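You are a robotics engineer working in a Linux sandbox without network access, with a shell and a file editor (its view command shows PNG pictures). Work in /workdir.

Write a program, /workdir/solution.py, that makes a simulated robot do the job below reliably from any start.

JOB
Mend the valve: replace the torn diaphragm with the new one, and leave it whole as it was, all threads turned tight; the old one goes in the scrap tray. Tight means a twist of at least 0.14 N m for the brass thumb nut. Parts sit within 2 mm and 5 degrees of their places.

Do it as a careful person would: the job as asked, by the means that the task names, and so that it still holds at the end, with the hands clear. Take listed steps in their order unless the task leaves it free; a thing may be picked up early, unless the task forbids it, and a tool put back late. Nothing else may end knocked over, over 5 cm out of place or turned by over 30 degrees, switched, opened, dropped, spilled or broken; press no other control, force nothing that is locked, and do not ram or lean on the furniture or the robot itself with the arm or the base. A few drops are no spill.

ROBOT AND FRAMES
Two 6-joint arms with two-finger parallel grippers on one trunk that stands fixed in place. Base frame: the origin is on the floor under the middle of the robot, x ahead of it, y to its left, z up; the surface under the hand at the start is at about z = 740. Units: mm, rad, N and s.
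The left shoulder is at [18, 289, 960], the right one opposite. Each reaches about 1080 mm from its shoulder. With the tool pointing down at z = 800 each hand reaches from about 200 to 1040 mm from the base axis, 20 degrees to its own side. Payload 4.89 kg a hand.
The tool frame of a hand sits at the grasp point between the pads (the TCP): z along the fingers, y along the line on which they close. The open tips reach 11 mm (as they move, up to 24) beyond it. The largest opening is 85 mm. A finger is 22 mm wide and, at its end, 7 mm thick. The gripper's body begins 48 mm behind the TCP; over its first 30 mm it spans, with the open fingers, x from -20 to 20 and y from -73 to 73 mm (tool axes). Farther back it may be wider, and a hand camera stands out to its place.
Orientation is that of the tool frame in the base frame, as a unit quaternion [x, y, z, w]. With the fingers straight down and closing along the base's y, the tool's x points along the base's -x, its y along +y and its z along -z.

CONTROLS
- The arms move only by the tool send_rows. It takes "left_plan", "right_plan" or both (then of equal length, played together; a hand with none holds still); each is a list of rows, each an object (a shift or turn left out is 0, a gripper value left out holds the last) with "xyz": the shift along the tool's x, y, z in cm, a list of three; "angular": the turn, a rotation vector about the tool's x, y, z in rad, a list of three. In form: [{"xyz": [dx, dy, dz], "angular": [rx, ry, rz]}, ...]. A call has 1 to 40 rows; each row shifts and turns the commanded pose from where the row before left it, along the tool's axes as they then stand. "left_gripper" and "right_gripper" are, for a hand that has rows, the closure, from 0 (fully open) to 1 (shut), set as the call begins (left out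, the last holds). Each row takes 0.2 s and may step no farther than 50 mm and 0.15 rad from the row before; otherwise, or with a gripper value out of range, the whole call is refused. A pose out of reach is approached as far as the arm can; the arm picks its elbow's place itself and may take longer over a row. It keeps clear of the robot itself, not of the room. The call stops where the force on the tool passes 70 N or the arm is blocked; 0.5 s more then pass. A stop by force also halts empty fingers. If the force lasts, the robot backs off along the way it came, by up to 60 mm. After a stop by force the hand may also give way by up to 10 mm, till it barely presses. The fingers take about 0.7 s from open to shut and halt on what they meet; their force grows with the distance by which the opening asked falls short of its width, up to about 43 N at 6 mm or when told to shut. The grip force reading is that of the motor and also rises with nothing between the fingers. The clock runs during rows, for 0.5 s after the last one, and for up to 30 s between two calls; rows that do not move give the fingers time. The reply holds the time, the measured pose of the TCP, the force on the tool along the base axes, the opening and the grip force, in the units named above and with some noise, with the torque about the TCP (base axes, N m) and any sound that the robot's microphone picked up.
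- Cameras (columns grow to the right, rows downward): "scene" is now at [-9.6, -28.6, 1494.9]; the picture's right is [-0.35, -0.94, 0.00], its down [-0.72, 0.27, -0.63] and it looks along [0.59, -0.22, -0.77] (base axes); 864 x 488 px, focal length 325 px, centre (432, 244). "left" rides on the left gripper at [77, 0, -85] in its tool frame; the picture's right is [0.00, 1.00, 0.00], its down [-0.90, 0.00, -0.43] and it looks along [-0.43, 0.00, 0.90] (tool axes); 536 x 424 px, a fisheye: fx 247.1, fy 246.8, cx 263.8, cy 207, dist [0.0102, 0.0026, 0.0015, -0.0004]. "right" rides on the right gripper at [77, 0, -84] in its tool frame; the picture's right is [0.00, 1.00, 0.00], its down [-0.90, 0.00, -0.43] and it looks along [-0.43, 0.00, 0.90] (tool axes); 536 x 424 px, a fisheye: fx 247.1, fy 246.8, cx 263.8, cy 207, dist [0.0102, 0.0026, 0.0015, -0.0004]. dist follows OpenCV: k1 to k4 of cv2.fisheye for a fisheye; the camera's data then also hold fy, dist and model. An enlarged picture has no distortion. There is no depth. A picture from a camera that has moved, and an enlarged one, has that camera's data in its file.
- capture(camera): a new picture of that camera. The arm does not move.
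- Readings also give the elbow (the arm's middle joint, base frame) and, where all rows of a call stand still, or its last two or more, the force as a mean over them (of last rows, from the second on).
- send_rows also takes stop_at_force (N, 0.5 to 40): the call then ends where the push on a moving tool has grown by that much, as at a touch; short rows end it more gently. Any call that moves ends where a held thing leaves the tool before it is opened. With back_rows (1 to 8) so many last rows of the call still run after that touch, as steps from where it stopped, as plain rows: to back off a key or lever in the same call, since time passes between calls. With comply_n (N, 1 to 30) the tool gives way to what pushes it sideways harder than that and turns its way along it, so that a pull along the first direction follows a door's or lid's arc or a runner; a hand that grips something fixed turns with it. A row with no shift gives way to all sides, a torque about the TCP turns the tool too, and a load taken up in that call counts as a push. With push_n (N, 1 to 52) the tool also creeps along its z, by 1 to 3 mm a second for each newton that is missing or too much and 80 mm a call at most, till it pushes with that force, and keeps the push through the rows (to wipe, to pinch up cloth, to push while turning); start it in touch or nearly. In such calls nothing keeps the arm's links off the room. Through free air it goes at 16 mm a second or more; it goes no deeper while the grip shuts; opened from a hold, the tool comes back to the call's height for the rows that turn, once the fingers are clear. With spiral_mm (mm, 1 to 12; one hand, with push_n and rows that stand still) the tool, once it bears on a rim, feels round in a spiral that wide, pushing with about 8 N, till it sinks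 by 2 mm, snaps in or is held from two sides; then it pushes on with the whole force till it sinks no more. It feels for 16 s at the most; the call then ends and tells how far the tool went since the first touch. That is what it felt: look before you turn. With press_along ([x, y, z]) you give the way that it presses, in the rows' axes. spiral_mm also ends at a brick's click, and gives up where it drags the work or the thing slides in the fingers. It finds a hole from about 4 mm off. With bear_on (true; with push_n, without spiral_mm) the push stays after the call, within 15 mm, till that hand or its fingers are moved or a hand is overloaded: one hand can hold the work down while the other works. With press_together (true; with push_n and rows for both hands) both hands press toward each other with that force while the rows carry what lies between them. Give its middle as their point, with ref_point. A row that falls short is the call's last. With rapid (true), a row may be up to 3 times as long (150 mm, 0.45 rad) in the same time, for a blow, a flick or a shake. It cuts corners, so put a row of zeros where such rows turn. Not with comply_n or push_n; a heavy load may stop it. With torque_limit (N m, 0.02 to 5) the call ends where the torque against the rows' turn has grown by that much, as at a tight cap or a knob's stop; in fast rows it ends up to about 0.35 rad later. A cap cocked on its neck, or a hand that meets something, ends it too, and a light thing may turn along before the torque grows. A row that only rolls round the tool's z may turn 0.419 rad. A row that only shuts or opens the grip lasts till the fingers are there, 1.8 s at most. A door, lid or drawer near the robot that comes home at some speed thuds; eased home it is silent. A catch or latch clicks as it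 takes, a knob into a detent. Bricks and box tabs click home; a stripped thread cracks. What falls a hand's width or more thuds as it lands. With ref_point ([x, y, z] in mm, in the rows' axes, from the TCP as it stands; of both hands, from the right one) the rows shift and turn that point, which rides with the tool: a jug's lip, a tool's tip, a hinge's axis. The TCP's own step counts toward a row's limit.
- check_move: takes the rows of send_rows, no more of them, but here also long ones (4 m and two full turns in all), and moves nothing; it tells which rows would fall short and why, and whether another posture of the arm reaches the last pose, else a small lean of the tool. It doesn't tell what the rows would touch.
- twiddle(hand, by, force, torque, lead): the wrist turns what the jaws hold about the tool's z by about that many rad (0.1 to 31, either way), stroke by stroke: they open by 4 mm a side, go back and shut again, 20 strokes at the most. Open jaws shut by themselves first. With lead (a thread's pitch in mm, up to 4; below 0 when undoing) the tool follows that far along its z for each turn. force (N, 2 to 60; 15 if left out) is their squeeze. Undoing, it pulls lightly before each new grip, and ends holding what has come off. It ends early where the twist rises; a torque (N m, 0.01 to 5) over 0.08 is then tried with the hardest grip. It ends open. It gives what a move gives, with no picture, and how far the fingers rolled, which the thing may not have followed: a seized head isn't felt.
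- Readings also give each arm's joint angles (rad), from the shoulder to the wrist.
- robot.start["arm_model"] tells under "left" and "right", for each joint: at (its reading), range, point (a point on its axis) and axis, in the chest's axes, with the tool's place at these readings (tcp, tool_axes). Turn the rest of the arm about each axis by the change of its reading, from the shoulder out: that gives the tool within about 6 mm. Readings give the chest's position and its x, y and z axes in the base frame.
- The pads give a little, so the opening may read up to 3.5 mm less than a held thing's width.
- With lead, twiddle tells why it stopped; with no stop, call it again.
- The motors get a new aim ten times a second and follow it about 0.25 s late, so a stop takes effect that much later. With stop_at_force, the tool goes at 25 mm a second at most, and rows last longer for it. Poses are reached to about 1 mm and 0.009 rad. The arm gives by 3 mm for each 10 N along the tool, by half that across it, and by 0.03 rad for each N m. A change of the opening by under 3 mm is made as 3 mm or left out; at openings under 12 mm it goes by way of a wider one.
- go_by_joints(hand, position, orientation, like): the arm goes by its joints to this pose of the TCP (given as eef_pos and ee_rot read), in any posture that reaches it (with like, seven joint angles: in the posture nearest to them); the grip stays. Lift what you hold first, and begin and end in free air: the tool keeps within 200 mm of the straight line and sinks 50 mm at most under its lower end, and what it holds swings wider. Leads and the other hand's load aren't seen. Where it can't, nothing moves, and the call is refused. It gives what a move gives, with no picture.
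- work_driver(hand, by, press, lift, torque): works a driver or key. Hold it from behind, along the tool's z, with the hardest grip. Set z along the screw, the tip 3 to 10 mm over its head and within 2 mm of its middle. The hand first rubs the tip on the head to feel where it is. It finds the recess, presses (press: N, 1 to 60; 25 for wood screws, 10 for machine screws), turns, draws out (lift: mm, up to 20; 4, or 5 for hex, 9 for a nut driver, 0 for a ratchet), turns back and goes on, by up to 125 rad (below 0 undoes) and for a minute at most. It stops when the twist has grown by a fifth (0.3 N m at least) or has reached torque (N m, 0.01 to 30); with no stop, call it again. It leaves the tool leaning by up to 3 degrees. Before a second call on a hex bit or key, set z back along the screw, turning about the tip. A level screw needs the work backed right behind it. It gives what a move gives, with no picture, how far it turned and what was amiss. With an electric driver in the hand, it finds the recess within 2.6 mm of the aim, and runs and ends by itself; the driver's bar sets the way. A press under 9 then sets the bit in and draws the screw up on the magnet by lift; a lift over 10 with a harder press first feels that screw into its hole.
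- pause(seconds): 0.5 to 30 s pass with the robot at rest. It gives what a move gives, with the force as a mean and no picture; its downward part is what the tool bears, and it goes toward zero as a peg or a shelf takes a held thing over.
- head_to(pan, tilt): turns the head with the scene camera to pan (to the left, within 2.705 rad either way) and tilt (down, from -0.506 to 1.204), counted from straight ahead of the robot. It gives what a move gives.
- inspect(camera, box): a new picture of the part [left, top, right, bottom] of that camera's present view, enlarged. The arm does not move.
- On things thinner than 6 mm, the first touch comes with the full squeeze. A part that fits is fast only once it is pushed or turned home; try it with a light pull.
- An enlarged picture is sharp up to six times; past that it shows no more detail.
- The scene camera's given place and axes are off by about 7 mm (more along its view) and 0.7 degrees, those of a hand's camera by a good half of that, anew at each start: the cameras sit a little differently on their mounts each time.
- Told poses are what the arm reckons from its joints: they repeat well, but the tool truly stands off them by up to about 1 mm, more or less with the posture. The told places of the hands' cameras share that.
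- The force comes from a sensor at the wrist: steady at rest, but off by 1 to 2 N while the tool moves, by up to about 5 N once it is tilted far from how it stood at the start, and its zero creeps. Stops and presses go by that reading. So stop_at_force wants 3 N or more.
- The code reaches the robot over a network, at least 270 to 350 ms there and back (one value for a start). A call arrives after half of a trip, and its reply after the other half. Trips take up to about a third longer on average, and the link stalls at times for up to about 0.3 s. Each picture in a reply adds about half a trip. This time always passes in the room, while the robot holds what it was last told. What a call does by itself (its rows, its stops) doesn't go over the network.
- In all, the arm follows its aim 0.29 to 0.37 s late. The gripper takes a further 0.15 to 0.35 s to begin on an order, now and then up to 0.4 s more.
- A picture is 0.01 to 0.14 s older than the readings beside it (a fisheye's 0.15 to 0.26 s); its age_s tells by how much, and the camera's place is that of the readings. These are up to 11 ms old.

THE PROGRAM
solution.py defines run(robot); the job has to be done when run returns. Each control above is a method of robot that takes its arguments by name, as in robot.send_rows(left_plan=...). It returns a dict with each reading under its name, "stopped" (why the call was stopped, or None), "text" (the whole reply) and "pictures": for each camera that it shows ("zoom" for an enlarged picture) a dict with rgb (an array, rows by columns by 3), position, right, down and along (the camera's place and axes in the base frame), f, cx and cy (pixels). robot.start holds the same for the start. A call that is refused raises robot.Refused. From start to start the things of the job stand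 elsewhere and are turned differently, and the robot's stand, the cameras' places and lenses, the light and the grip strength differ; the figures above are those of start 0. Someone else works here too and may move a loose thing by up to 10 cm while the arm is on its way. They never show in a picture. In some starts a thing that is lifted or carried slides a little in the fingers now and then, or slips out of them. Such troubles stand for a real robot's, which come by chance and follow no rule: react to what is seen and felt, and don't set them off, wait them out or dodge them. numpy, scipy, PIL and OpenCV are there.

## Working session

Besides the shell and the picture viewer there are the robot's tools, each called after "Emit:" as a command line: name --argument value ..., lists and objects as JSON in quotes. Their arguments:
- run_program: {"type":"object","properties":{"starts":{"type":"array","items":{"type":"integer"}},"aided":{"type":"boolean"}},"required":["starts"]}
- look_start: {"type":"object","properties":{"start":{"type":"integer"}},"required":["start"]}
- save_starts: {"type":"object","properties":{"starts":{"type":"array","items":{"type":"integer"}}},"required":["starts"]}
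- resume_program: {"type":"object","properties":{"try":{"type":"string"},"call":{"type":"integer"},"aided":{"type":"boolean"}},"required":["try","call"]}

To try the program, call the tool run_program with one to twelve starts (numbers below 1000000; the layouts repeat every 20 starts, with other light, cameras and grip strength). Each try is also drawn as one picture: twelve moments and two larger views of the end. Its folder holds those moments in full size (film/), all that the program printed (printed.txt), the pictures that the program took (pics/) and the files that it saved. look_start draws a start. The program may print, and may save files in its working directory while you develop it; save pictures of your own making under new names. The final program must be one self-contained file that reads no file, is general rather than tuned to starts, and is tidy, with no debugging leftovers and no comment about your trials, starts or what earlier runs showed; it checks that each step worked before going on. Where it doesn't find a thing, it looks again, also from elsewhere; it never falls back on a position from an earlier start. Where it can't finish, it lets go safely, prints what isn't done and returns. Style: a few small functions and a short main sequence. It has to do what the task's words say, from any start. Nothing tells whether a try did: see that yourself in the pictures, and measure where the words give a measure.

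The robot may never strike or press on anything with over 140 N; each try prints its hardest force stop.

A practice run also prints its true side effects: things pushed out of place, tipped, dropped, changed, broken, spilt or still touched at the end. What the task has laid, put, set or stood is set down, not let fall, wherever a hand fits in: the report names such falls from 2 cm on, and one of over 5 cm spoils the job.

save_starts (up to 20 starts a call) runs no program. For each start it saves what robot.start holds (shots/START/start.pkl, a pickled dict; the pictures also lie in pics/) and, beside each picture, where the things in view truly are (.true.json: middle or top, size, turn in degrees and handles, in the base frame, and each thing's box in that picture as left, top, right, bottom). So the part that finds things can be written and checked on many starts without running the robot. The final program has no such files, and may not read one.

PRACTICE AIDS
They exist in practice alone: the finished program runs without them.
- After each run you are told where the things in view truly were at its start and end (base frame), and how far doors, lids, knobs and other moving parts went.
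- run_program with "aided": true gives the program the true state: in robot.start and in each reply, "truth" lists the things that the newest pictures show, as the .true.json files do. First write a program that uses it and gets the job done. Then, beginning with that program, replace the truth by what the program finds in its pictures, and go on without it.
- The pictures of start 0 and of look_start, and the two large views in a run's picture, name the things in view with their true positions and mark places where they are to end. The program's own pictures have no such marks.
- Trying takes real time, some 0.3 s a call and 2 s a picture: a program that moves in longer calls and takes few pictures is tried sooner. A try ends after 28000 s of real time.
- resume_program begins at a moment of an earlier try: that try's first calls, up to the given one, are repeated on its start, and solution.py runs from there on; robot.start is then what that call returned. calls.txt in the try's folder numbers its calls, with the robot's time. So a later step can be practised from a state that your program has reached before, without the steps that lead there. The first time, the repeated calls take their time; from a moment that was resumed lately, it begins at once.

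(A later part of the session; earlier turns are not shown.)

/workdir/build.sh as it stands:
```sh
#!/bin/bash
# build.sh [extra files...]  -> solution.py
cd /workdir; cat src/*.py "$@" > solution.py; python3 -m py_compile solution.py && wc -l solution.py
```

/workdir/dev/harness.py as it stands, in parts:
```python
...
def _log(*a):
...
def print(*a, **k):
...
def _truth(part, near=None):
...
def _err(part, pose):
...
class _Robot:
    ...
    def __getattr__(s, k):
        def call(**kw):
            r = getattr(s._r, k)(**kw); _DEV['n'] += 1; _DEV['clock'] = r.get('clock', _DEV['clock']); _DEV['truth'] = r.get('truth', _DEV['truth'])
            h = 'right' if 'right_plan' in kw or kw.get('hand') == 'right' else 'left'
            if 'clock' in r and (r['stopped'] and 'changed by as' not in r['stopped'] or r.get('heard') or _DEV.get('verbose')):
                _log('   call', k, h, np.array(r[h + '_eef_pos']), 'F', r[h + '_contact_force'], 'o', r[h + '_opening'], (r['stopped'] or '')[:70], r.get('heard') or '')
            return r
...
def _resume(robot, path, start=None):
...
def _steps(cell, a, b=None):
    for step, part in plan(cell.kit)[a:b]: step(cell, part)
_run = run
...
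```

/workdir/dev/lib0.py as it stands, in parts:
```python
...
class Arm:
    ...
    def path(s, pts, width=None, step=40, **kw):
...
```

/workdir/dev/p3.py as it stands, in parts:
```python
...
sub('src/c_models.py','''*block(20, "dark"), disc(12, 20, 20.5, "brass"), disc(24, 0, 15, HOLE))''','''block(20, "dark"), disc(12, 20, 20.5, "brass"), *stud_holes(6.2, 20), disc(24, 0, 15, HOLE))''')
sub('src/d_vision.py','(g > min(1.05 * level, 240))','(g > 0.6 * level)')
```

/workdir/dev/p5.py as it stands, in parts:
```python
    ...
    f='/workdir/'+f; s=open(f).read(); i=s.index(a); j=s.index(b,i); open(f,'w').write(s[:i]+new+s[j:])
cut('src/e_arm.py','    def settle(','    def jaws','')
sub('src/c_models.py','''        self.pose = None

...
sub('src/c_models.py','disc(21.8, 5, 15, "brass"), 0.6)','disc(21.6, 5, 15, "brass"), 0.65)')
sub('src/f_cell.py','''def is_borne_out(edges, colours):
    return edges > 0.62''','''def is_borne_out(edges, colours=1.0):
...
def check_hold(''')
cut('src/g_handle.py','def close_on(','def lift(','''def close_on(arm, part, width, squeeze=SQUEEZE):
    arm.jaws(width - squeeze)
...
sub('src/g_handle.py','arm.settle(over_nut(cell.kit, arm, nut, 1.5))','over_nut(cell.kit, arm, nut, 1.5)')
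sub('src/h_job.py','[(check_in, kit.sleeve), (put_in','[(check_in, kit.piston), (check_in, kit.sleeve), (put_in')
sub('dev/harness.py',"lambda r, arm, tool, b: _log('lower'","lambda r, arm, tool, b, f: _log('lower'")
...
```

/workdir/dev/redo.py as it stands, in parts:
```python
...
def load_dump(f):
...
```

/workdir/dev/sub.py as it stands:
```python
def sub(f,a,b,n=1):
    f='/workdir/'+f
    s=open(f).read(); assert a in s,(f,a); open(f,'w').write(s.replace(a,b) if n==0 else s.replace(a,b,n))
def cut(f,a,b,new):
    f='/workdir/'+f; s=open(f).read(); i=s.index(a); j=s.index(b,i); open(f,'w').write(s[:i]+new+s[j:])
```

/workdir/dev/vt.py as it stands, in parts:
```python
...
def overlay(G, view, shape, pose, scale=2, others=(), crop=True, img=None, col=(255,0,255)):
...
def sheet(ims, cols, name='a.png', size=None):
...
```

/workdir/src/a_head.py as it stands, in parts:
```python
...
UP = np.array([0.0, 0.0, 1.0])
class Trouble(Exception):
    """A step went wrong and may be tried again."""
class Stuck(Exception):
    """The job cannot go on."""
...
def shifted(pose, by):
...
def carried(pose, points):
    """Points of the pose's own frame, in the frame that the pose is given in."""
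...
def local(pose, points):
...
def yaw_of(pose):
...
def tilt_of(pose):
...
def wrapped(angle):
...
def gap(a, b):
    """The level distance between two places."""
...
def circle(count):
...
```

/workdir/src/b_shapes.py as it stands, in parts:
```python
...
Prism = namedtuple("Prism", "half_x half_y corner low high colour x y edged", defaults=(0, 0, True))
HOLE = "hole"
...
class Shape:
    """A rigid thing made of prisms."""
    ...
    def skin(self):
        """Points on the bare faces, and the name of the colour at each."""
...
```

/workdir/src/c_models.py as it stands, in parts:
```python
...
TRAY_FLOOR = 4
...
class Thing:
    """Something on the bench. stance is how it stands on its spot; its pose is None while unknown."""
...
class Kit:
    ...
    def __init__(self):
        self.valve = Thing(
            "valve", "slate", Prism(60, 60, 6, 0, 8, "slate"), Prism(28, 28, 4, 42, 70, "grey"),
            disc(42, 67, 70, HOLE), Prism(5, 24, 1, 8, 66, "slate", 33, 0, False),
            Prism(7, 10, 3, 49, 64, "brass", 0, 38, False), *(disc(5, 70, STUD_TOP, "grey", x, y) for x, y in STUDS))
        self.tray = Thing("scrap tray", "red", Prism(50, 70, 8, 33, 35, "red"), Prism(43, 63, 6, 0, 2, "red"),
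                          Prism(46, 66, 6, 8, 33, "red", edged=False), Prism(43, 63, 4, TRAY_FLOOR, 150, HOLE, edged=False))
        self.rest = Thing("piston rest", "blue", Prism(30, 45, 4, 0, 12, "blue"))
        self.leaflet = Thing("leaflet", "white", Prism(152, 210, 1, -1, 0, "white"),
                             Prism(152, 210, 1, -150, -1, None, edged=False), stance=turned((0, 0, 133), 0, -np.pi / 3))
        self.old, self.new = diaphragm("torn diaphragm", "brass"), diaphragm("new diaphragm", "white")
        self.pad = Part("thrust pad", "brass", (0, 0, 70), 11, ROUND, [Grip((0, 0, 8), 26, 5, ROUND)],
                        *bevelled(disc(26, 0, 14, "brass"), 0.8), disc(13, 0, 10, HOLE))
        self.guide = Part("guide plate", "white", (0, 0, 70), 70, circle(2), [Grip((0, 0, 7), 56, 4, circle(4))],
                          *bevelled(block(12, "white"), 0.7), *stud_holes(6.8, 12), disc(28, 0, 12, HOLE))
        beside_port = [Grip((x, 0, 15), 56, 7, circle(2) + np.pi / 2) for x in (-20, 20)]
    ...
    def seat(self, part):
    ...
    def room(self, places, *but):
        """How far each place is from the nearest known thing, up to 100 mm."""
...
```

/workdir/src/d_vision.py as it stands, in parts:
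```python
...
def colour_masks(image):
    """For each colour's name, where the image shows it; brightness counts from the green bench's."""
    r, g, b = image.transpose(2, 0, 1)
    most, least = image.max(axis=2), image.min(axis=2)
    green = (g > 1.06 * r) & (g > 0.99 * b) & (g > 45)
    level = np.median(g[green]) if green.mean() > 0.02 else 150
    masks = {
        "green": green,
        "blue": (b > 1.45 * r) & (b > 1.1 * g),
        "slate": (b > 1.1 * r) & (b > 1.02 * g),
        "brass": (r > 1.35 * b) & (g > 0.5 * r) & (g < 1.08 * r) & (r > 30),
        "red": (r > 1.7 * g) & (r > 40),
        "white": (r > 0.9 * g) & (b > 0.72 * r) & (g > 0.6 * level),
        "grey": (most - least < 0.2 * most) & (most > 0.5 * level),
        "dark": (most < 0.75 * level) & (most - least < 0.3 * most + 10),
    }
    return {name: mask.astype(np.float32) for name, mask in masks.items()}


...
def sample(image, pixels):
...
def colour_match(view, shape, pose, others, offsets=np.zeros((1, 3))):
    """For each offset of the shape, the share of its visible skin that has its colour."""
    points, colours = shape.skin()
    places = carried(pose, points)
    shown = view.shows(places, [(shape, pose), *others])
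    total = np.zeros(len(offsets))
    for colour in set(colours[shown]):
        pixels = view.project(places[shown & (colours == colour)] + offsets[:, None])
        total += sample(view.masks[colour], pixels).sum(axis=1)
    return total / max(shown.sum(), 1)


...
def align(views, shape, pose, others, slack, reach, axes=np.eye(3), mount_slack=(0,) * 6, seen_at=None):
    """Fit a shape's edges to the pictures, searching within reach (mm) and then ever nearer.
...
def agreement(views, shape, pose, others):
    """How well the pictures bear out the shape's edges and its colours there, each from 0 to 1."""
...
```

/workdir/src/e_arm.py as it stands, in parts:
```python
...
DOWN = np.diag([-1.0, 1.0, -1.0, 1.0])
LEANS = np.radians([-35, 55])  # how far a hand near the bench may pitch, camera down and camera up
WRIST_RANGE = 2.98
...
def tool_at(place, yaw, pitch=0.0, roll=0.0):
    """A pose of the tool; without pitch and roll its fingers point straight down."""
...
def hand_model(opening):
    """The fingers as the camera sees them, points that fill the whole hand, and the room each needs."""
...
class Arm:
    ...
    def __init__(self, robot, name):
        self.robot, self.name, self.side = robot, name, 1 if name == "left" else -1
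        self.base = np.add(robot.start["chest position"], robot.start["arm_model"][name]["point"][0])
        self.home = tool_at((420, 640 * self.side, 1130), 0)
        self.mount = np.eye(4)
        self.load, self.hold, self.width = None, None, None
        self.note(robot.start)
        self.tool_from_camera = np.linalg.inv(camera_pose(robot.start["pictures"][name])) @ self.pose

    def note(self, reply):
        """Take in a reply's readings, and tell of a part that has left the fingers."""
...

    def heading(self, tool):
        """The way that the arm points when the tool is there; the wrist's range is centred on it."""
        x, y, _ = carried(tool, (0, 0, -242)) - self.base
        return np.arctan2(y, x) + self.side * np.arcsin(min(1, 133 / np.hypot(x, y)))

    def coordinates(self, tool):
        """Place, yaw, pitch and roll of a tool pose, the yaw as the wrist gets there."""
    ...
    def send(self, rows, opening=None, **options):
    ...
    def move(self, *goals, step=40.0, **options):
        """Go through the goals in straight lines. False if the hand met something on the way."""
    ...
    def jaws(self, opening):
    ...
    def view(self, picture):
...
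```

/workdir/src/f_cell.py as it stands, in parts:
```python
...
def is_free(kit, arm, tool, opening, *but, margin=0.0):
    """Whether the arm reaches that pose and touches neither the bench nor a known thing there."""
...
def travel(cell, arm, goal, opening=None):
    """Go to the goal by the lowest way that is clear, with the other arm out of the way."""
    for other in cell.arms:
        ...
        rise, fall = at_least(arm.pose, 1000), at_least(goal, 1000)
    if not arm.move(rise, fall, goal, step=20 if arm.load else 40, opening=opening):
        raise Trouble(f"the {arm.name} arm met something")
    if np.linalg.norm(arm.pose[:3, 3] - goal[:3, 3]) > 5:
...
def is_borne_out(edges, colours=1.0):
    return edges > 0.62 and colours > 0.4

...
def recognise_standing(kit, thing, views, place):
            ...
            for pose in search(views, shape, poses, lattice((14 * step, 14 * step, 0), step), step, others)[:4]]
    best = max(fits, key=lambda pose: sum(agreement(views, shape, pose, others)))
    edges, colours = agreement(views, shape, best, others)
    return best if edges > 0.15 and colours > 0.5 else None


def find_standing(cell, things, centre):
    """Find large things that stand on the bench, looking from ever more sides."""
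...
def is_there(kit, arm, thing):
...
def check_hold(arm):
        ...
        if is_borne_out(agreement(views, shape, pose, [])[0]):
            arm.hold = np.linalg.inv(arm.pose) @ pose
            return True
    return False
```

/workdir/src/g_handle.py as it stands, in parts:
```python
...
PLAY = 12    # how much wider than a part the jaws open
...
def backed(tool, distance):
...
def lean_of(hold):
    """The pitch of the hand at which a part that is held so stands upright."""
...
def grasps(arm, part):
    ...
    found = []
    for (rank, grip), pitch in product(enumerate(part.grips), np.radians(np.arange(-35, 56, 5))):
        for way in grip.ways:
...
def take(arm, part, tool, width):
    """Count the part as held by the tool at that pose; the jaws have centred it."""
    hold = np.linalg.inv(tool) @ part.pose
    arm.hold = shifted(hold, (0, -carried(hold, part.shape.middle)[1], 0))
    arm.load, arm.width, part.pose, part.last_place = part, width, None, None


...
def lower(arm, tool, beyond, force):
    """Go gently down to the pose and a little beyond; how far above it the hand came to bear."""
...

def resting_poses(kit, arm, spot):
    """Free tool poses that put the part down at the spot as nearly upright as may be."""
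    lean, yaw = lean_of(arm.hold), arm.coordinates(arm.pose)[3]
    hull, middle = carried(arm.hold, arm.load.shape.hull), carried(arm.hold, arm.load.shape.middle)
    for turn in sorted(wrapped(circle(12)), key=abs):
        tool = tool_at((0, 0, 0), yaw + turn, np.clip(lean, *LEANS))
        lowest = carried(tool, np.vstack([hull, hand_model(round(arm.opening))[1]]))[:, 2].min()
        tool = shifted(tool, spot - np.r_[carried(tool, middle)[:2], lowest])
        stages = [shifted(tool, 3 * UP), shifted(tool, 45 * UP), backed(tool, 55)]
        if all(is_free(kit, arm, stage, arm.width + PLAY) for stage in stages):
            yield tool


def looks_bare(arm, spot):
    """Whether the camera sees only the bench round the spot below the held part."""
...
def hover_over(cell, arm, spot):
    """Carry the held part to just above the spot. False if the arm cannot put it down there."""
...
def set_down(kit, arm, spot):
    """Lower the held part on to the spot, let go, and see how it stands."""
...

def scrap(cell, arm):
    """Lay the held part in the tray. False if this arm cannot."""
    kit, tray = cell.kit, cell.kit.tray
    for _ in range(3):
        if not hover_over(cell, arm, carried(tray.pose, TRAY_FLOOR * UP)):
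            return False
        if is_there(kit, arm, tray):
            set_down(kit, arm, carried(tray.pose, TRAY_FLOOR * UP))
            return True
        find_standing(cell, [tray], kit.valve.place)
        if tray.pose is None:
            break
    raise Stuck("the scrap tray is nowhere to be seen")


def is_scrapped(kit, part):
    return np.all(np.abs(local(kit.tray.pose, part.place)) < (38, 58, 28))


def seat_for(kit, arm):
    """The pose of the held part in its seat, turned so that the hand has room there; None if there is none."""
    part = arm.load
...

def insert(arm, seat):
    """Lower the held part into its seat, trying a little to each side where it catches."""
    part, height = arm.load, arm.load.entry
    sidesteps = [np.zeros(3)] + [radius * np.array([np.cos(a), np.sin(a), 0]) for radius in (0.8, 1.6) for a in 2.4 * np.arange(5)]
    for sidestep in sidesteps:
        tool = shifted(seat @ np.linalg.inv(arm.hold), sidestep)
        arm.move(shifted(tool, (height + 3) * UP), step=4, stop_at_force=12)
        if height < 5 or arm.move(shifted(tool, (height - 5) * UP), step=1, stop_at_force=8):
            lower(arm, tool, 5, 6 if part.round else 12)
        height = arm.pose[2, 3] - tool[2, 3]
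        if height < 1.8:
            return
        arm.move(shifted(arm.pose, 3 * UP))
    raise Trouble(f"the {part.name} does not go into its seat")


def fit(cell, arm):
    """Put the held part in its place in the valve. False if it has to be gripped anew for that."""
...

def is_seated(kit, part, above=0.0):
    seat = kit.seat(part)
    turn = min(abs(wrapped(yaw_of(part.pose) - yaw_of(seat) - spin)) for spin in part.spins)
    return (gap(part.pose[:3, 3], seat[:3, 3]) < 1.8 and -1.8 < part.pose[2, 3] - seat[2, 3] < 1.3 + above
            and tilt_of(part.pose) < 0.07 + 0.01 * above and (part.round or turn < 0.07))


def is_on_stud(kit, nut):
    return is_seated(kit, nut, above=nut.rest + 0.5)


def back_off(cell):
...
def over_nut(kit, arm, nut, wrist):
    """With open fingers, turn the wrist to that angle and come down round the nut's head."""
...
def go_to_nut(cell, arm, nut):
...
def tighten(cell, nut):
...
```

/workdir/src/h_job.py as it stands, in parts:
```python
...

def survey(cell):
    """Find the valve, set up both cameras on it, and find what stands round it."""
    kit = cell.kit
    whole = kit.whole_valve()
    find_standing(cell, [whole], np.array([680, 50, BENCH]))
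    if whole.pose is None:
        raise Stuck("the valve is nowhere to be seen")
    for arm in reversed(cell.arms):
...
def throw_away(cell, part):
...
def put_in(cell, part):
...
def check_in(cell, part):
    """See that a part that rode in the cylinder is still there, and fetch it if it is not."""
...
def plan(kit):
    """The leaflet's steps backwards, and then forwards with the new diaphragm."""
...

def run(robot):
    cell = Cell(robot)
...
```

View /workdir/pics/a.png

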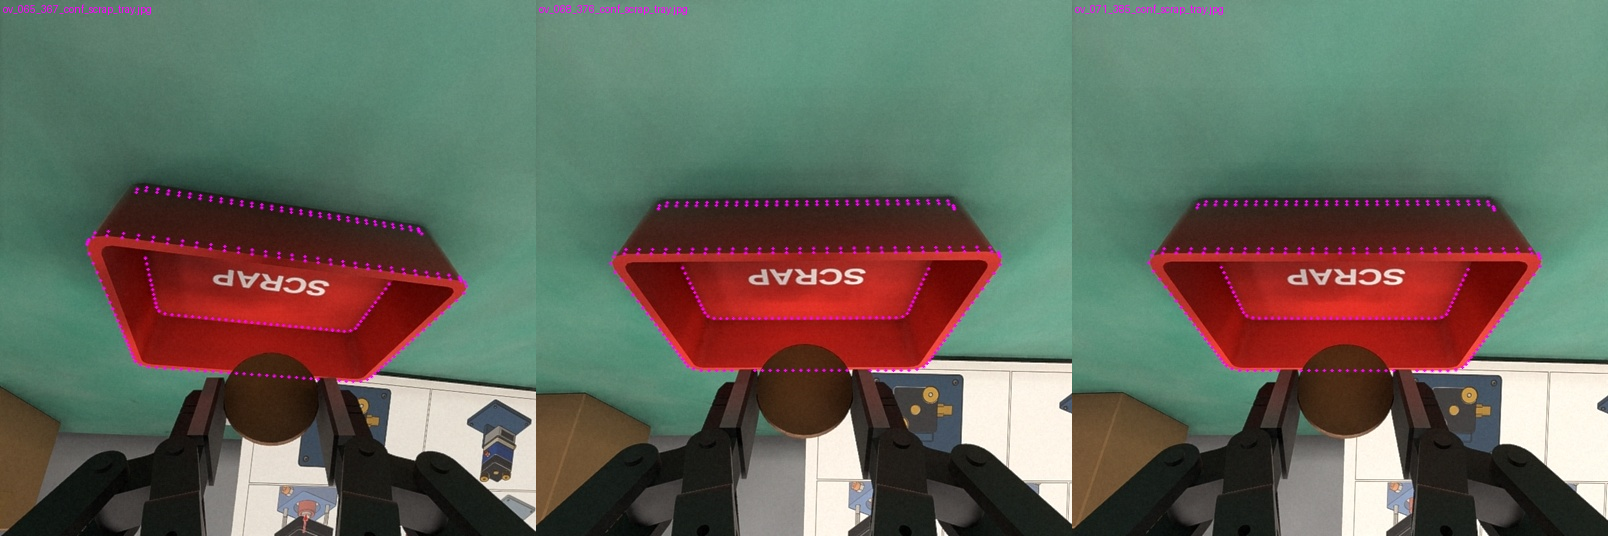

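```bash
cd /workdir/dev && cat > t9.py <<'E'
from redo import *
fs=[f for f in sorted(glob.glob('/workdir/runs/023_start*/dump_*.pkl')) if glob.glob(os.path.dirname(f)+f'/ov_{f[-7:-4]}_*tray*')]
D=[load_dump(f) for f in fs]; print(len(D))
for foot,inner,c in [(48,46,8),(47,46,8),(46,46,8),(45,46,8),(47,46.5,8),(47,45.5,8),(47,46,6),(47,46,10)]:
    sh=Shape(Prism(50,70,c,34.5,35,'red'),Prism(foot,foot+20,c-1,0,0.5,'red'),Prism(foot,foot+20,c-1,0,34.5,'red',edged=False),Prism(inner,inner+20,c-4,34.6,35,HOLE),Prism(43,63,4,4,35,HOLE,edged=False))
    out=[];ims=[]
    for views,pose,others,truth,kind,name in D:
        p=align(views,sh,pose,others,(2,2,0,0,0,0.05),3.0)[0]
        t=[t for t in truth if t['name']=='scrap tray'][0]
        out.append((*(p[:2,3]-t['centre'][:2]),*agreement(views,sh,p,others)))
        ims.append(overlay(G,views[0],sh,p,1,others))
    print(foot,inner,c,np.array(out).round(2).tolist())
    if (foot,inner,c)==(47,46,8): sheet(ims[-3:],3)
E
python3 t9.py
```

```text
7
48 46 8 [[0.4, 1.54, 0.62, 0.55], [0.87, 0.67, 0.74, 0.59], [0.39, 0.81, 0.74, 0.53], [0.57, 0.75, 0.76, 0.57], [3.6, -0.93, 0.31, 0.67], [-1.23, -1.14, 0.78, 0.49], [-0.68, 0.2, 0.63, 0.49]]
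47 46 8 [[0.45, 1.54, 0.62, 0.55], [0.88, 0.67, 0.76, 0.61], [0.32, 0.81, 0.76, 0.58], [0.52, 0.75, 0.77, 0.61], [1.25, -0.63, 0.69, 0.75], [-1.22, -1.14, 0.77, 0.65], [-0.65, 0.2, 0.65, 0.49]]
46 46 8 [[0.51, 1.55, 0.77, 0.75], [1.02, 0.67, 0.82, 0.66], [0.51, 0.82, 0.78, 0.57], [0.65, 0.75, 0.8, 0.63], [1.25, -0.63, 0.7, 0.75], [-1.21, -1.14, 0.81, 0.71], [-0.6, 0.2, 0.81, 0.71]]
45 46 8 [[0.34, 1.53, 0.67, 0.75], [0.67, 0.66, 0.88, 0.66], [0.14, 0.82, 0.87, 0.59], [0.32, 0.73, 0.88, 0.63], [1.37, -0.63, 0.85, 0.77], [-1.2, -1.14, 0.79, 0.7], [-0.71, 0.2, 0.64, 0.7]]
47 46.5 8 [[0.99, 1.05, 0.52, 0.76], [1.02, 0.75, 0.7, 0.62], [0.46, 1.02, 0.69, 0.58], [0.66, 0.82, 0.63, 0.62], [1.77, -1.04, 0.5, 0.74], [-1.32, -1.52, 0.54, 0.64], [-0.15, -0.24, 0.53, 0.62]]
47 45.5 8 [[0.16, 1.89, 0.56, 0.38], [0.57, 0.61, 0.74, 0.61], [0.02, 0.84, 0.79, 0.59], [0.18, 0.8, 0.73, 0.6], [2.17, -1.0, 0.35, 0.6], [-1.45, -0.89, 0.65, 0.41], [-0.86, 0.53, 0.59, 0.36]]
47 46 6 [[0.45, 1.53, 0.6, 0.5], [0.87, 0.67, 0.74, 0.58], [0.3, 0.79, 0.72, 0.55], [0.49, 0.74, 0.76, 0.58], [1.27, -0.66, 0.66, 0.72], [-1.21, -1.14, 0.75, 0.68], [-0.65, 0.19, 0.62, 0.52]]
47 46 10 [[0.44, 1.57, 0.59, 0.54], [0.8, 0.66, 0.77, 0.62], [0.24, 0.8, 0.75, 0.59], [0.43, 0.73, 0.8, 0.59], [1.23, -0.6, 0.66, 0.72], [-1.24, -1.1, 0.75, 0.65], [-0.67, 0.24, 0.61, 0.5]]
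```

View /workdir/pics/a.png

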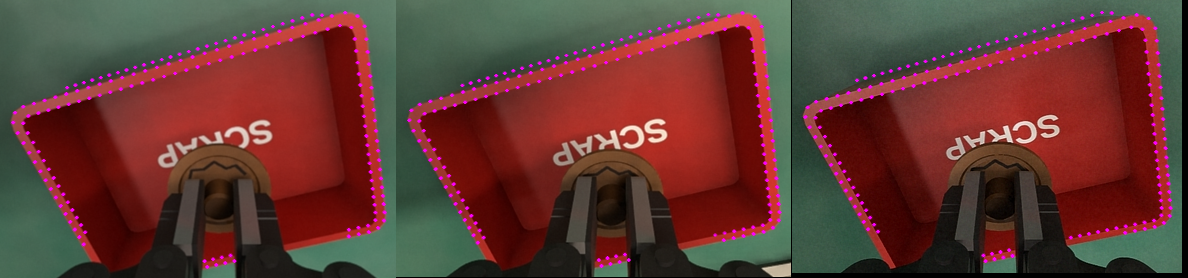

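```bash
cd /workdir && for s in 0 1; do echo "--- $s"; grep -v stroke runs/023_start$s/log.txt | awk '/left the tool|slipped/{f=1} f' | cut -c1-190 | head -32; done
```

```text
--- 0
--- 1
[ 253   592s   697r]    call send_rows right [771.4  51.7 914.4] F [-0.6, 0.2, 0.1] o 3.7 stopped in row 17 (right hand): the held thing left the tool; the comm 
[ 253   592s   697r] PRINT Trying again: the torn diaphragm slipped out of the fingers.
[ 268   629s   729r] recognise torn diaphragm [771.01  53.85 823.44] at [771.76  55.8  815.61] tilt 152.2 yaw -113.2 | err [-0.24 -0.2   0.61] tilt 153 yaw 57.0 agree [0.93 0.97] ov45
[ 268   629s   748r] grasp torn diaphragm left [778.27  52.43 839.64] [99.64 -4.86 13.54] 40
[ 271   660s   767r] confirm torn diaphragm 1 at [771.77  55.67 815.61] tilt 152.2 yaw -105.7 | err [-0.23 -0.33  0.61] tilt 153 yaw 57.0 True agree [0.93 0.98] ov46
[ 273   666s   771r] take torn diaphragm [-3.   -0.   24.85] lean 150.3 o 40.0
[ 278   675s   783r] hold torn diaphragm [-4.54 -0.03 26.35] lean 151.3  err [-0.04 -0.47 -1.3 ] tilt 97 yaw 17.0 True agree [0.97 1.  ] ov47
[ 280   684s   789r] lower torn diaphragm -1.73 xy [ 0.25 -0.74] F [-1.6  0.3 -0.6]
[ 292   704s   810r] recognise torn diaphragm [ 609.8  -131.22  757.72] at [ 614.1  -146.87  746.86] tilt 178.4 yaw 96.5 | err [-0.9   0.13 -0.14] tilt 180 yaw 25.0 agree [0.94 0.96] ov50
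[ 292   704s   810r] grasp torn diaphragm right [ 617.17 -137.56  766.42] [-108.23  -35.      0.  ] 40
[ 296   721s   822r] confirm torn diaphragm 1 at [ 615.21 -145.41  746.86] tilt 178.4 yaw 72.2 | err [ 0.21  1.59 -0.14] tilt 180 yaw 25.0 True agree [0.94 1.  ] ov51
[ 298   727s   826r] take torn diaphragm [ 4.42  0.   21.15] lean 143.3 o 40.0
[ 303   733s   836r] hold torn diaphragm [ 2.42  0.51 21.54] lean 144.2  err [ 0.09  1.02 -0.12] tilt 90 yaw -19.0 True agree [0.91 1.  ] ov52
[ 305   741s   842r] lower torn diaphragm -0.87 xy [-0.17 -1.57] F [-0.8  0.6  2.3]
[ 318   770s   870r] recognise torn diaphragm [ 609.2  -132.07  759.21] None agree [0.19 0.91] ov55
[ 331   803s   900r] recognise torn diaphragm [ 617.01 -114.27  749.95] at [ 615.23 -112.42  746.71] tilt 179.8 yaw -28.9 | err [-0.77 -0.42 -0.29] tilt 180 yaw -17.0 agree [0.99 0.98] ov58
[ 331   803s   901r] grasp torn diaphragm right [ 605.52 -114.63  766.28] [ 13.23 -35.    -0.2 ] 40
[ 335   820s   912r] confirm torn diaphragm 1 at [ 616.49 -110.8   746.71] tilt 179.8 yaw -91.0 | err [ 0.49  1.2  -0.29] tilt 180 yaw -17.0 True agree [0.93 1.  ] ov59
[ 337   827s   917r] take torn diaphragm [ 3.6   0.   22.94] lean 144.6 o 39.6
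[ 342   833s   926r] hold torn diaphragm [ 2.77  0.46 24.33] lean 145.2  err [-0.34  1.56 -1.09] tilt 91 yaw -104.0 True agree [0.98 1.  ] ov60
[ 344   842s   933r] lower torn diaphragm -3.04 xy [ 0.35 -0.3 ] F [-2.   0.8  2. ]
[ 357   870s   958r] recognise torn diaphragm [ 609.9  -130.84  756.92] at [ 590.98 -127.34  746.77] tilt 179.7 yaw -5.0 | err [-0.02 -0.34 -0.23] tilt 180 yaw -81.0 agree [0.95 1.  ] ov63
[ 357   870s   959r] grasp torn diaphragm right [ 606.15 -124.58  762.93] [ 9.91 55.   -0.29] 40
[ 361   887s   969r] confirm torn diaphragm 1 at [ 592.43 -125.86  746.77] tilt 179.7 yaw -20.1 | err [ 1.43  1.14 -0.23] tilt 180 yaw -81.0 True agree [0.89 0.99] ov64
[ 363   893s   972r] take torn diaphragm [-3.28  0.   21.58] lean -124.6 o 40.0
[ 367   900s   981r] confirm scrap tray 1 at [ 820.52 -249.18  757.5 ] tilt 0.0 yaw 0.4 | err [0.52 0.82 0.5 ] tilt 0 yaw -90.0 False agree [0.5  0.88] ov65
[ 372   915s  1000r] standing scrap tray [ 808.02 -269.59  750.  ] at [ 819.58 -249.69  757.5 ] tilt 0.0 yaw 0.2 agree [0.71 0.69] ov67
[ 376   931s  1017r] confirm scrap tray 1 at [ 819.98 -249.29  757.5 ] tilt 0.0 yaw 0.4 | err [-0.02  0.71  0.5 ] tilt 0 yaw -90.0 False agree [0.49 0.9 ] ov68
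[ 381   946s  1034r] standing scrap tray [ 807.97 -267.78  750.  ] at [ 819.55 -249.87  757.5 ] tilt 0.0 yaw 0.1 agree [0.72 0.69] ov70
[ 385   961s  1049r] confirm scrap tray 1 at [ 820.12 -249.29  757.5 ] tilt 0.0 yaw 0.3 | err [0.12 0.71 0.5 ] tilt 0 yaw -90.0 False agree [0.51 0.91] ov71
[ 390   976s  1067r] standing scrap tray [ 809.29 -277.74  750.  ] at [ 819.6  -249.92  757.5 ] tilt 0.0 yaw 0.2 agree [0.71 0.67] ov73
[ 390   976s  1067r] throw_away raised the scrap tray is nowhere to be seen
```

```bash
cd /workdir/dev && python3 - <<'E'
from sub import *
# tray
cut('src/c_models.py','        self.tray = Thing(','        self.rest =','''        self.tray = Thing("scrap tray", "red", Prism(50, 70, 8, 34.5, 35, "red"), Prism(46, 66, 4, 34.6, 35, HOLE),
                          Prism(46, 66, 6, 0, 34.5, "red", edged=False), Prism(42, 62, 4, TRAY_FLOOR, 35, HOLE, edged=False))
''')
# colours
sub('src/d_vision.py','''        "dark": (most < 0.75''','''        "burnt": least > 235,
        "dark": (most < 0.75''')
sub('src/d_vision.py','''        total += sample(view.masks[colour], pixels).sum(axis=1)''','''        total += sample(np.maximum(view.masks[colour], 0.6 * view.masks["burnt"]), pixels).sum(axis=1)''')
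sub('src/f_cell.py','return edges > 0.62 and colours > 0.4','return edges > 0.62 and edges + colours > 1.15')
# homes, travel
sub('src/e_arm.py','(420, 640 * self.side, 1130)','(400, 500 * self.side, 1150)')
sub('src/e_arm.py','[-35, 55]','[-45, 60]')
sub('src/f_cell.py','''    if not arm.move(rise, fall, goal, step=20 if arm.load else 40, opening=opening):
''','''    step = 20 if arm.load else 40
    if not (arm.move(rise, fall, step=step, opening=opening) and arm.move(goal, step=step)):
''')
E
cd /workdir; cat > dev/s_sp.py <<'E'
def _scenario(robot):
    cell=_resume(robot,'/workdir/runs/019_start4/state_312.pkl',4)
    kit=cell.kit; arm=cell.arms[0]
    throw_away(cell,kit.old)
    global insert
    def insert(arm,seat):
        part=arm.load; h0=None
        for off in ((0,0),(1.5,0),(0,-1.5),(-1.5,1.5),(0,0)):
            tool=shifted(seat@np.linalg.inv(arm.hold),(*off,0))
            arm.move(shifted(tool,(part.entry+3)*UP),step=4,stop_at_force=12)
            if part.entry<5 or arm.move(shifted(tool,(part.entry-5)*UP),step=1,stop_at_force=8): lower(arm,tool,5,6)
            t0=seat@np.linalg.inv(arm.hold)
            _log('touch',part.name,off,(arm.pose-t0)[:3,3])
            for k in range(3):
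                r=arm.robot.send_rows(left_plan=[{}]*2,push_n=8,spiral_mm=3); arm.note(r)
                _log('spiral',(arm.pose-t0)[:3,3],arm.force,_err(part,seat).split('|')[-1],r['stopped'])
                if (arm.pose-t0)[2,3]<0.5: break
        if 'diaph' in part.name: _log(r['text'])
    put_in(cell,kit.new); put_in(cell,kit.pad); put_in(cell,kit.guide); put_in(cell,kit.cylinder); check_in(cell,kit.piston); put_in(cell,kit.cover)
E
./build.sh dev/harness.py dev/s_sp.py
```

```text
1501 solution.py
```

Emit:
resume_program --try "019_start4" --call 312 --aided true

```text
start 4: the program ran to its end; ended at 1435 s after 255 calls; force stops 0; side effects: none; picture: runs/025_start4/film.png
truly, at the start (base frame, mm): new diaphragm middle [713.0, -16.0, 747.0], turned -118.0 degrees; guide plate middle [620.0, -50.0, 816.0], turned -90.0 degrees; air cylinder middle [620.0, -56.0, 837.0], turned -90.0 degrees; valve cover middle [620.0, -50.0, 862.0], turned -90.0 degrees; brass thumb nut middle [601.0, -31.0, 879.0], turned -90.0 degrees; brass thumb nut middle [639.0, -69.0, 879.0], turned -90.0 degrees; scrap top [670.0, -350.0, 744.0], turned -90.0 degrees; scrap tray middle [670.0, -350.0, 757.0], turned -90.0 degrees; leaflet middle [862.0, 45.0, 873.0], turned -91.0 degrees
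truly, at the end (base frame, mm): guide plate middle [620.0, -50.0, 816.0], turned -91.0 degrees; air cylinder middle [621.0, -55.0, 837.0], turned -90.0 degrees; valve cover middle [620.0, -50.0, 862.0], turned -89.0 degrees; brass thumb nut middle [500.0, -51.0, 747.0], turned -121.0 degrees; brass thumb nut middle [520.0, -130.0, 747.0], turned -81.0 degrees; torn diaphragm middle [670.0, -350.0, 751.0], turned -90.0 degrees; scrap top [670.0, -350.0, 744.0], turned -90.0 degrees; leaflet middle [862.0, 45.0, 873.0], turned -91.0 degrees; scrap tray middle [670.0, -350.0, 757.0], turned -90.0 degrees
```

```bash
cd /workdir && grep -E "touch|spiral|=====|PRINT|Error|tray" runs/025_start4/log.txt | grep -v " call " | cut -c1-250 | sed 's/ tilt \([0-9]*\) yaw [-0-9.]*/ t\1/' | head -90
```

```text
[  32   703s    64r] confirm scrap tray 1 at [ 669.88 -351.78  757.5 ] tilt 0.0 yaw -0.5 | err [-0.12 -1.78  0.5 ] t0 True agree [0.72 0.91] ov5
[  41   716s    80r] ===== throw_away torn diaphragm at [ 670.71 -351.04  750.85] tilt 0.0 yaw -1.0 | err [ 0.71 -1.04 -0.15] t0
[  55   752s   115r] touch new diaphragm (0, 0) [-0.15 -0.19 -0.8 ]
[  56   758s   122r] spiral [ 0.95 -1.09 -1.  ] [ 1.37 -0.86  8.71]  err [-0.95 -0.11 -0.61] t0 stopped in row 2 (left hand): it sank and bears again, or is held from two sides; the commanded pose is now the measured one
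[  58   763s   126r] touch new diaphragm (1.5, 0) [ 1.15 -0.29  1.3 ]
[  59   772s   137r] spiral [ 1.25 -0.79 -1.2 ] [-1.18 -1.53  8.58]  err [-0.95 -0.11 -0.61] t0 stopped in row 2 (left hand): it sank and bears again, or is held from two sides; the commanded pose is now the measured one
[  61   776s   141r] touch new diaphragm (0, -1.5) [-0.05 -1.49  0.7 ]
[  62   782s   147r] spiral [ 0.05 -1.39 -1.5 ] [-0.45  1.24  8.13]  err [ 0.05  0.89 -0.61] t0 stopped in row 2 (left hand): it sank and bears again, or is held from two sides; the commanded pose is now the measured one
[  64   786s   152r] touch new diaphragm (-1.5, 1.5) [-1.75  1.51  1.1 ]
[  65   796s   164r] spiral [ 1.05 -1.19 -2.1 ] [-0.5   0.14  8.24]  err [ 0.05  0.89 -0.61] t0 stopped in row 2 (left hand): it sank and bears again, or is held from two sides; the commanded pose is now the measured one
[  67   801s   169r] touch new diaphragm (0, 0) [ 0.15 -0.49 -1.8 ]
[  68   808s   177r] spiral [ 0.65 -1.29 -2.2 ] [0.16 0.58 9.11]  err [ 0.05  0.89 -0.61] t0 stopped in row 2 (left hand): it sank and bears again, or is held from two sides; the commanded pose is now the measured one
the left tool went since the first touch: [0.5, -0.9, -0.1]
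[  78   822s   190r] ===== put_in new diaphragm at [620.52 -50.53 813.37] tilt 0.6 yaw -1.0 | err [ 0.52  0.47 -0.63] t0
[  92   854s   222r] touch thrust pad (0, 0) [-0.02 -0.87 -0.84]
[  93   860s   232r] spiral [-1.52  0.93 -0.94] [-0.34  0.23  7.73]  err [ 1.56 -1.59 -0.46] t0 stopped in row 2 (left hand): it sank and bears again, or is held from two sides; the commanded pose is now the measured one
[  97   868s   242r] touch thrust pad (1.5, 0) [ 0.98 -0.37 -0.24]
[  98   875s   254r] spiral [-1.22  0.63 -1.64] [-0.86 -0.93  7.93]  err [ 1.56 -1.59 -0.46] t1 stopped in row 2 (left hand): it sank and bears again, or is held from two sides; the commanded pose is now the measured one
[ 101   882s   262r] touch thrust pad (0, -1.5) [-0.12 -1.07  7.66]
[ 102   885s   267r] spiral [-0.22 -1.37 -1.94] [-0.56  0.48  6.14]  err [ 0.56  0.41 -0.46] t0 stopped in row 2 (left hand): it sank and bears again, or is held from two sides; the commanded pose is now the measured one
[ 105   892s   276r] touch thrust pad (-1.5, 1.5) [-1.22  0.93  7.56]
[ 106   896s   281r] spiral [-0.12  0.53 -2.04] [ 0.37 -2.04  5.5 ]  err [ 0.56 -1.59 -0.46] t0 stopped in row 2 (left hand): it sank and bears again, or is held from two sides; the commanded pose is now the measured one
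[ 109   904s   291r] touch thrust pad (0, 0) [ 0.48  0.03 -2.04]
[ 110   910s   300r] spiral [-1.52  0.63 -2.04] [-0.5  -0.31  8.08]  err [ 1.56 -1.59 -0.46] t0 stopped in row 2 (left hand): it sank and bears again, or is held from two sides; the commanded pose is now the measured one
[ 120   925s   314r] ===== put_in thrust pad at [618.9  -48.86 816.33] tilt 0.8 yaw -1.4 | err [-0.1   0.14 -0.67] t0
[ 135   960s   346r] touch guide plate (0, 0) [-0.57 -0.45  0.24]
[ 136   977s   369r] spiral [-0.17 -0.45 -0.76] [ 0.77 -1.24  7.48]  err [ 0.05 -0.11 -0.46] t0 None
[ 140   996s   388r] touch guide plate (1.5, 0) [ 0.03 -0.55 54.04]
[ 141  1021s   419r] spiral [-0.37 -0.35 -1.66] [-0.6  -0.64  5.83]  err [ 0.05 -0.11 -0.46] t0 None
[ 143  1028s   426r] touch guide plate (0, -1.5) [-0.17 -1.75 67.64]
[ 144  1039s   438r] spiral [-0.47 -0.45 -1.56] [1.1  2.71 4.03]  err [ 0.05 -0.11 -0.46] t0 stopped in row 2 (left hand): it sank and bears again, or is held from two sides; the commanded pose is now the measured one
[ 147  1051s   451r] touch guide plate (-1.5, 1.5) [-0.67  0.35 22.04]
[ 148  1072s   478r] spiral [ 0.23 -0.05 -2.66] [ 0.82 -1.58  6.2 ]  err [ 0.05 -0.11 -0.46] t0 None
[ 152  1088s   496r] touch guide plate (0, 0) [-0.07 -0.85  0.44]
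[ 153  1094s   504r] spiral [ 0.63 -0.85 -2.86] [-0.55 -0.7   7.89]  err [ 0.05  0.89 -0.46] t0 stopped in row 2 (left hand): it sank and bears again, or is held from two sides; the commanded pose is now the measured one
[ 163  1108s   517r] ===== put_in guide plate at [620.34 -50.59 815.59] tilt 0.4 yaw -0.3 | err [ 0.34  0.41 -0.41] t0
[ 178  1141s   559r] touch air cylinder (0, 0) [-0.15 -0.48  0.31]
[ 179  1158s   602r] spiral [-1.15 -0.18 -0.79] [ 0.81 -0.98  4.55]  err [ 1.09 -0.61 -0.46] t0 None
[ 182  1168s   619r] touch air cylinder (1.5, 0) [ 0.15 -0.48 34.11]
[ 183  1178s   643r] spiral [-1.25 -0.48 -0.69] [-2.94 -1.78  2.36]  err [ 1.09  0.39 -0.46] t0 stopped in row 2 (left hand): it sank and bears again, or is held from two sides; the commanded pose is now the measured one
[ 187  1192s   667r] touch air cylinder (0, -1.5) [-0.55 -1.28 -0.69]
[ 188  1198s   683r] spiral [-1.25 -0.48 -1.39] [-0.39  1.19  5.67]  err [ 1.09 -0.61 -0.46] t0 stopped in row 2 (left hand): it sank and bears again, or is held from two sides; the commanded pose is now the measured one
[ 190  1206s   695r] touch air cylinder (-1.5, 1.5) [-1.15  1.32 56.71]
[ 191  1212s   709r] spiral [-0.85 -0.28 -1.29] [ 0.47 -0.57  0.72]  err [ 0.09 -0.61 -0.46] t0 stopped in row 2 (left hand): it sank and bears again, or is held from two sides; the commanded pose is now the measured one
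[ 195  1226s   736r] touch air cylinder (0, 0) [-0.05 -0.08 -0.79]
[ 196  1240s   769r] spiral [-0.95 -1.08 -1.19] [-0.26 -0.45  4.55]  err [ 0.09  0.39 -0.46] t0 stopped in row 2 (left hand): it sank and bears again, or is held from two sides; the commanded pose is now the measured one
[ 206  1256s   782r] ===== put_in air cylinder at [620.27 -56.05 836.3 ] tilt 0.1 yaw 1.1 | err [ 0.27 -0.05 -0.7 ] t0
[ 214  1270s   793r] ===== put_in piston at [620.19 -50.08 843.51] tilt 0.3 yaw -0.6 | err [ 0.19 -0.08 -1.49] t0
[ 214  1270s   793r] ===== check_in piston at [620.19 -50.08 843.51] tilt 0.3 yaw -0.6 | err [ 0.19 -0.08 -1.49] t0
[ 229  1302s   826r] touch cover (0, 0) [-0.47 -0.33 -0.01]
[ 230  1316s   877r] spiral [ 1.43  0.07 -3.31] [1.4  0.36 6.65]  err [ 0.05 -0.11 -0.21] t0 stopped in row 2 (left hand): it sank and bears again, or is held from two sides; the commanded pose is now the measured one
[ 234  1327s   891r] touch cover (1.5, 0) [ 2.03 -0.13 -2.71]
[ 235  1344s   963r] spiral [ 2.53 -0.23 -3.91] [ 0.84 -0.7   6.4 ]  err [ 0.05 -0.11 -0.21] t0 None
[ 238  1354s   979r] touch cover (0, -1.5) [ 1.43 -0.53 17.69]
[ 239  1375s  1056r] spiral [ 1.93  0.07 -3.61] [ 2.48 -0.22  5.35]  err [ 1.05 -0.11 -1.21] t1 None
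[ 241  1378s  1061r] touch cover (-1.5, 1.5) [1.63 0.17 1.69]
[ 242  1396s  1128r] spiral [ 1.93  0.27 -4.11] [ 1.59 -0.89  5.95]  err [ 0.05 -0.11 -0.21] t0 None
[ 244  1400s  1136r] touch cover (0, 0) [1.73 0.27 4.69]
[ 245  1419s  1215r] spiral [ 1.93  0.07 -4.01] [ 1.83 -1.62  5.47]  err [ 0.05 -0.11 -0.21] t0 None
[ 255  1434s  1233r] ===== put_in cover at [619.77 -49.49 861.92] tilt 0.2 yaw 1.1 | err [-0.23  0.51 -0.08] t0
```

```bash
cd /workdir/dev && python3 - <<'E'
from sub import *
g='src/g_handle.py'
cut(g,'def insert(arm, seat):','def fit(cell, arm):','''def insert(arm, seat):
    """Lower the held part into its seat; where it catches on the way, feel round for the opening."""
    part, tool = arm.load, seat @ np.linalg.inv(arm.hold)
    arm.move(shifted(tool, (part.entry + 3) * UP), step=4, stop_at_force=12)
    if part.entry < 5 or arm.move(shifted(tool, (part.entry - 5) * UP), step=1, stop_at_force=8):
        lower(arm, tool, 5, 6 if part.round else 12)
    for enough in (0.7, 1.8, 1.8, 1.8):
        if arm.pose[2, 3] - tool[2, 3] > enough:
            arm.send([{}] * 2, push_n=8, spiral_mm=3, press_along=(-arm.pose[2, :3]).tolist())
    if arm.pose[2, 3] - tool[2, 3] > 2.5:
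        raise Trouble(f"the {part.name} does not go into its seat")


''')
cut(g,'def is_seated(kit','def is_on_stud','''def is_seated(kit, part, above=0.0):
    """Whether the part is in its place and turn, and lies flat there, or no more than so far above."""
    seat = kit.seat(part)
    turn = min(abs(wrapped(yaw_of(part.pose) - yaw_of(seat) - spin)) for spin in part.spins)
    rise = part.pose[2, 3] - seat[2, 3]
    return (gap(part.pose[:3, 3], seat[:3, 3]) < 2.2 and (part.round or turn < 0.07)
            and rise > -2.5 and rise + 20 * tilt_of(part.pose) < 2 + above)


''')
cut(g,'def resting_poses(','def looks_bare','''def resting_poses(kit, arm, spot):
    """Free tool poses that put the part down at the spot, as nearly upright as may be."""
    lean, yaw = np.clip(lean_of(arm.hold), *LEANS), arm.coordinates(arm.pose)[3]
    hull, middle = carried(arm.hold, arm.load.shape.hull), carried(arm.hold, arm.load.shape.middle)
    for pitch, turn in product(np.linspace(lean, 0, 1 + int(abs(lean) / 0.06)), sorted(wrapped(circle(12)), key=abs)):
        tool = tool_at((0, 0, 0), yaw + turn, pitch)
        lowest = carried(tool, np.vstack([hull, hand_model(round(arm.opening))[1]]))[:, 2].min()
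        tool = shifted(tool, spot - np.r_[carried(tool, middle)[:2], lowest])
        stages = [shifted(tool, 3 * UP), shifted(tool, 45 * UP), backed(tool, 55)]
        if all(is_free(kit, arm, stage, arm.width + PLAY) for stage in stages):
            yield tool


''')
sub(g,'np.radians(np.arange(-35, 56, 5))','np.linspace(*LEANS, 22)')
cut(g,'def scrap(cell','def seat_for','''def scrap(cell, arm):
    """Lay the held part in the tray. False if this arm cannot."""
    kit, tray = cell.kit, cell.kit.tray
    for _ in range(3):
        if tray.pose is None:
            find_standing(cell, [tray], kit.valve.place)
        if tray.pose is None:
            break
        if not hover_over(cell, arm, carried(tray.pose, TRAY_FLOOR * UP)):
            return False
        if is_there(kit, arm, tray):
            set_down(kit, arm, carried(tray.pose, TRAY_FLOOR * UP))
            return True
    raise Stuck("the scrap tray is nowhere to be seen")


def is_scrapped(kit, part):
    return kit.tray.pose is not None and np.all(np.abs(local(kit.tray.pose, part.place)) < (38, 58, 28))


''')
sub('src/f_cell.py','''    best = max(fits, key=lambda pose: sum(agreement(views, shape, pose, others)))
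    edges, colours = agreement(views, shape, best, others)
    return best if edges > 0.15 and colours > 0.5 else None
''','''    best = max(fits, key=lambda pose: sum(agreement(views, shape, pose, others)))
    edges, colours = agreement(views, shape, best, others)
    apart = kit.room(carried(best, shape.skin()[0]), thing).min() > -3
    return best if apart and edges > 0.15 and colours > 0.45 else None
''')
h='src/h_job.py'
sub(h,'raise Stuck("the valve is nowhere to be seen")','raise Trouble("the valve is nowhere to be seen")')
sub(h,'raise Stuck("the scrap tray is nowhere to be seen")','raise Trouble("the scrap tray is nowhere to be seen")')
sub(h,'def run(robot):','''def persist(cell, step, *things):
    """Do a step, and begin it anew if it goes wrong."""
    for _ in range(3):
        try:
            return step(cell, *things)
        except Trouble as trouble:
            print(f"Trying again: {trouble}.")
            back_off(cell)
    raise Stuck("the same step went wrong three times")


def run(robot):''')
sub(h,'''        survey(cell)
        while steps:
            step, part = steps[0]
            step(cell, part)
''','''        persist(cell, survey)
        while steps:
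            persist(cell, *steps[0])
''')
sub('src/f_cell.py','''            arm.hold = np.linalg.inv(arm.pose) @ pose
''','''            arm.grasp(np.linalg.inv(arm.pose) @ pose)
''')
sub(g,'''    hold = np.linalg.inv(tool) @ part.pose
    arm.hold = shifted(hold, (0, -carried(hold, part.shape.middle)[1], 0))
    arm.load, arm.width, part.pose, part.last_place = part, width, None, None
''','''    arm.load, arm.width = part, width
    arm.grasp(np.linalg.inv(tool) @ part.pose)
    part.pose, part.last_place = None, None
''')
sub(g,'"""Count the part as held by the tool at that pose; the jaws have centred it."""','"""Count the part as held by the tool at that pose."""')
sub('src/e_arm.py','''    def heading(self, tool):''','''    def grasp(self, hold):
        """Note the load's pose in the tool; the jaws have centred it."""
        self.hold = shifted(hold, (0, -carried(hold, self.load.shape.middle)[1], 0))

    def heading(self, tool):''')
sub('dev/harness.py','for step, part in plan(cell.kit)[a:b]: step(cell, part)','for step, part in plan(cell.kit)[a:b]: persist(cell, step, part)')
sub('dev/harness.py',"if 'clock' in r and (r['stopped'] and","if 'clock' in r and ('spiral_mm' in kw or r['stopped'] and")
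E
cd /workdir; ls runs/023_start7/state*; grep "=====" runs/023_start7/log.txt | tail -5 | cut -c1-170
```

```text
runs/023_start7/state_110.pkl
runs/023_start7/state_172.pkl
runs/023_start7/state_189.pkl
runs/023_start7/state_206.pkl
runs/023_start7/state_223.pkl
runs/023_start7/state_240.pkl
runs/023_start7/state_259.pkl
runs/023_start7/state_279.pkl
runs/023_start7/state_299.pkl
runs/023_start7/state_320.pkl
runs/023_start7/state_341.pkl
runs/023_start7/state_347.pkl
runs/023_start7/state_353.pkl
runs/023_start7/state_381.pkl
runs/023_start7/state_444.pkl
runs/023_start7/state_502.pkl
runs/023_start7/state_508.pkl
runs/023_start7/state_514.pkl
[ 381   831s   979r] ===== put_in cover at [719.5  -50.12 862.44] tilt 0.1 yaw -0.0 | err [-0.5  -0.12  0.44] tilt 0 yaw -90.0
[ 444   977s  1123r] ===== screw_on front thumb nut at [700.88 -31.41 879.29] tilt 1.7 yaw -2.5 | err [-0.12 -0.41  0.29] tilt 0 yaw 65.0
[ 502  1121s  1266r] ===== screw_on back thumb nut at [739.01 -69.36 879.57] tilt 0.9 yaw -4.5 | err [ 0.01 -0.36  0.57] tilt 0 yaw 28.0
[ 508  1145s  1301r] ===== tighten front thumb nut at [700.88 -31.41 879.29] tilt 1.7 yaw -2.5 | err [-0.12 -0.41  0.29] tilt 0 yaw 49.0
[ 514  1167s  1337r] ===== tighten back thumb nut at [739.01 -69.36 879.57] tilt 0.9 yaw -4.5 | err [ 0.01 -0.36  0.57] tilt 0 yaw 7.0
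```

```bash
cd /workdir; cat > dev/s_tq.py <<'E'
def _scenario(robot):
    cell=_resume(robot,'/workdir/runs/023_start7/state_502.pkl')
    kit=cell.kit; arm=cell.arms[0]
    def probe(nut,way,n):
        go_to_nut(cell,arm,nut); over_nut(kit,arm,nut,0); 
        m0=robot.pause(seconds=1)['left_moment'][2]
        arm.jaws(0); out=[]
        for k in range(n):
            r=robot.send_rows(left_plan=[{'angular':[0,0,way*0.035]},{},{}]); arm.note(r); y=_truth(nut,nut.place)
            out.append((round(r['left_moment'][2]-m0,2),y['yaw'] if y else None))
        _log('probe',nut.name,way,out)
        arm.jaws(34); arm.move(backed(arm.pose,40))
    a,b=kit.nuts
    probe(a,1,6); tighten(cell,a); probe(a,1,12)
    tighten(cell,b); probe(b,-1,24); tighten(cell,b); probe(b,1,50)
E
./build.sh dev/harness.py dev/s_tq.py
```

```text
1512 solution.py
```

Emit:
resume_program --try "023_start7" --call 502 --aided true

```text
start 7: the program ran to its end; ended at 1393 s after 147 calls; force stops 0; side effects: none; picture: runs/026_start7/film.png
truly, at the start (base frame, mm): new diaphragm middle [694.0, 118.0, 747.0], turned 27.0 degrees; guide plate middle [720.0, -50.0, 816.0], turned -90.0 degrees; air cylinder middle [720.0, -56.0, 837.0], turned -90.0 degrees; valve cover middle [720.0, -50.0, 862.0], turned -90.0 degrees; brass thumb nut middle [701.0, -31.0, 879.0], turned -90.0 degrees; brass thumb nut middle [739.0, -69.0, 879.0], turned -90.0 degrees; scrap top [770.0, -350.0, 744.0], turned -90.0 degrees; scrap tray middle [770.0, -350.0, 757.0], turned -90.0 degrees
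truly, at the end (base frame, mm): new diaphragm middle [720.0, -50.0, 814.0], turned 12.0 degrees; guide plate middle [720.0, -50.0, 816.0], turned -90.0 degrees; air cylinder middle [720.0, -55.0, 837.0], turned -90.0 degrees; valve cover middle [720.0, -50.0, 862.0], turned -90.0 degrees; brass thumb nut middle [701.0, -31.0, 879.0], turned 40.0 degrees; brass thumb nut middle [739.0, -69.0, 879.0], turned -16.0 degrees; torn diaphragm middle [770.0, -351.0, 751.0], turned -90.0 degrees; scrap top [770.0, -350.0, 744.0], turned -90.0 degrees; leaflet middle [959.0, 49.0, 873.0], turned -87.0 degrees; scrap tray middle [770.0, -350.0, 757.0], turned -90.0 degrees
```

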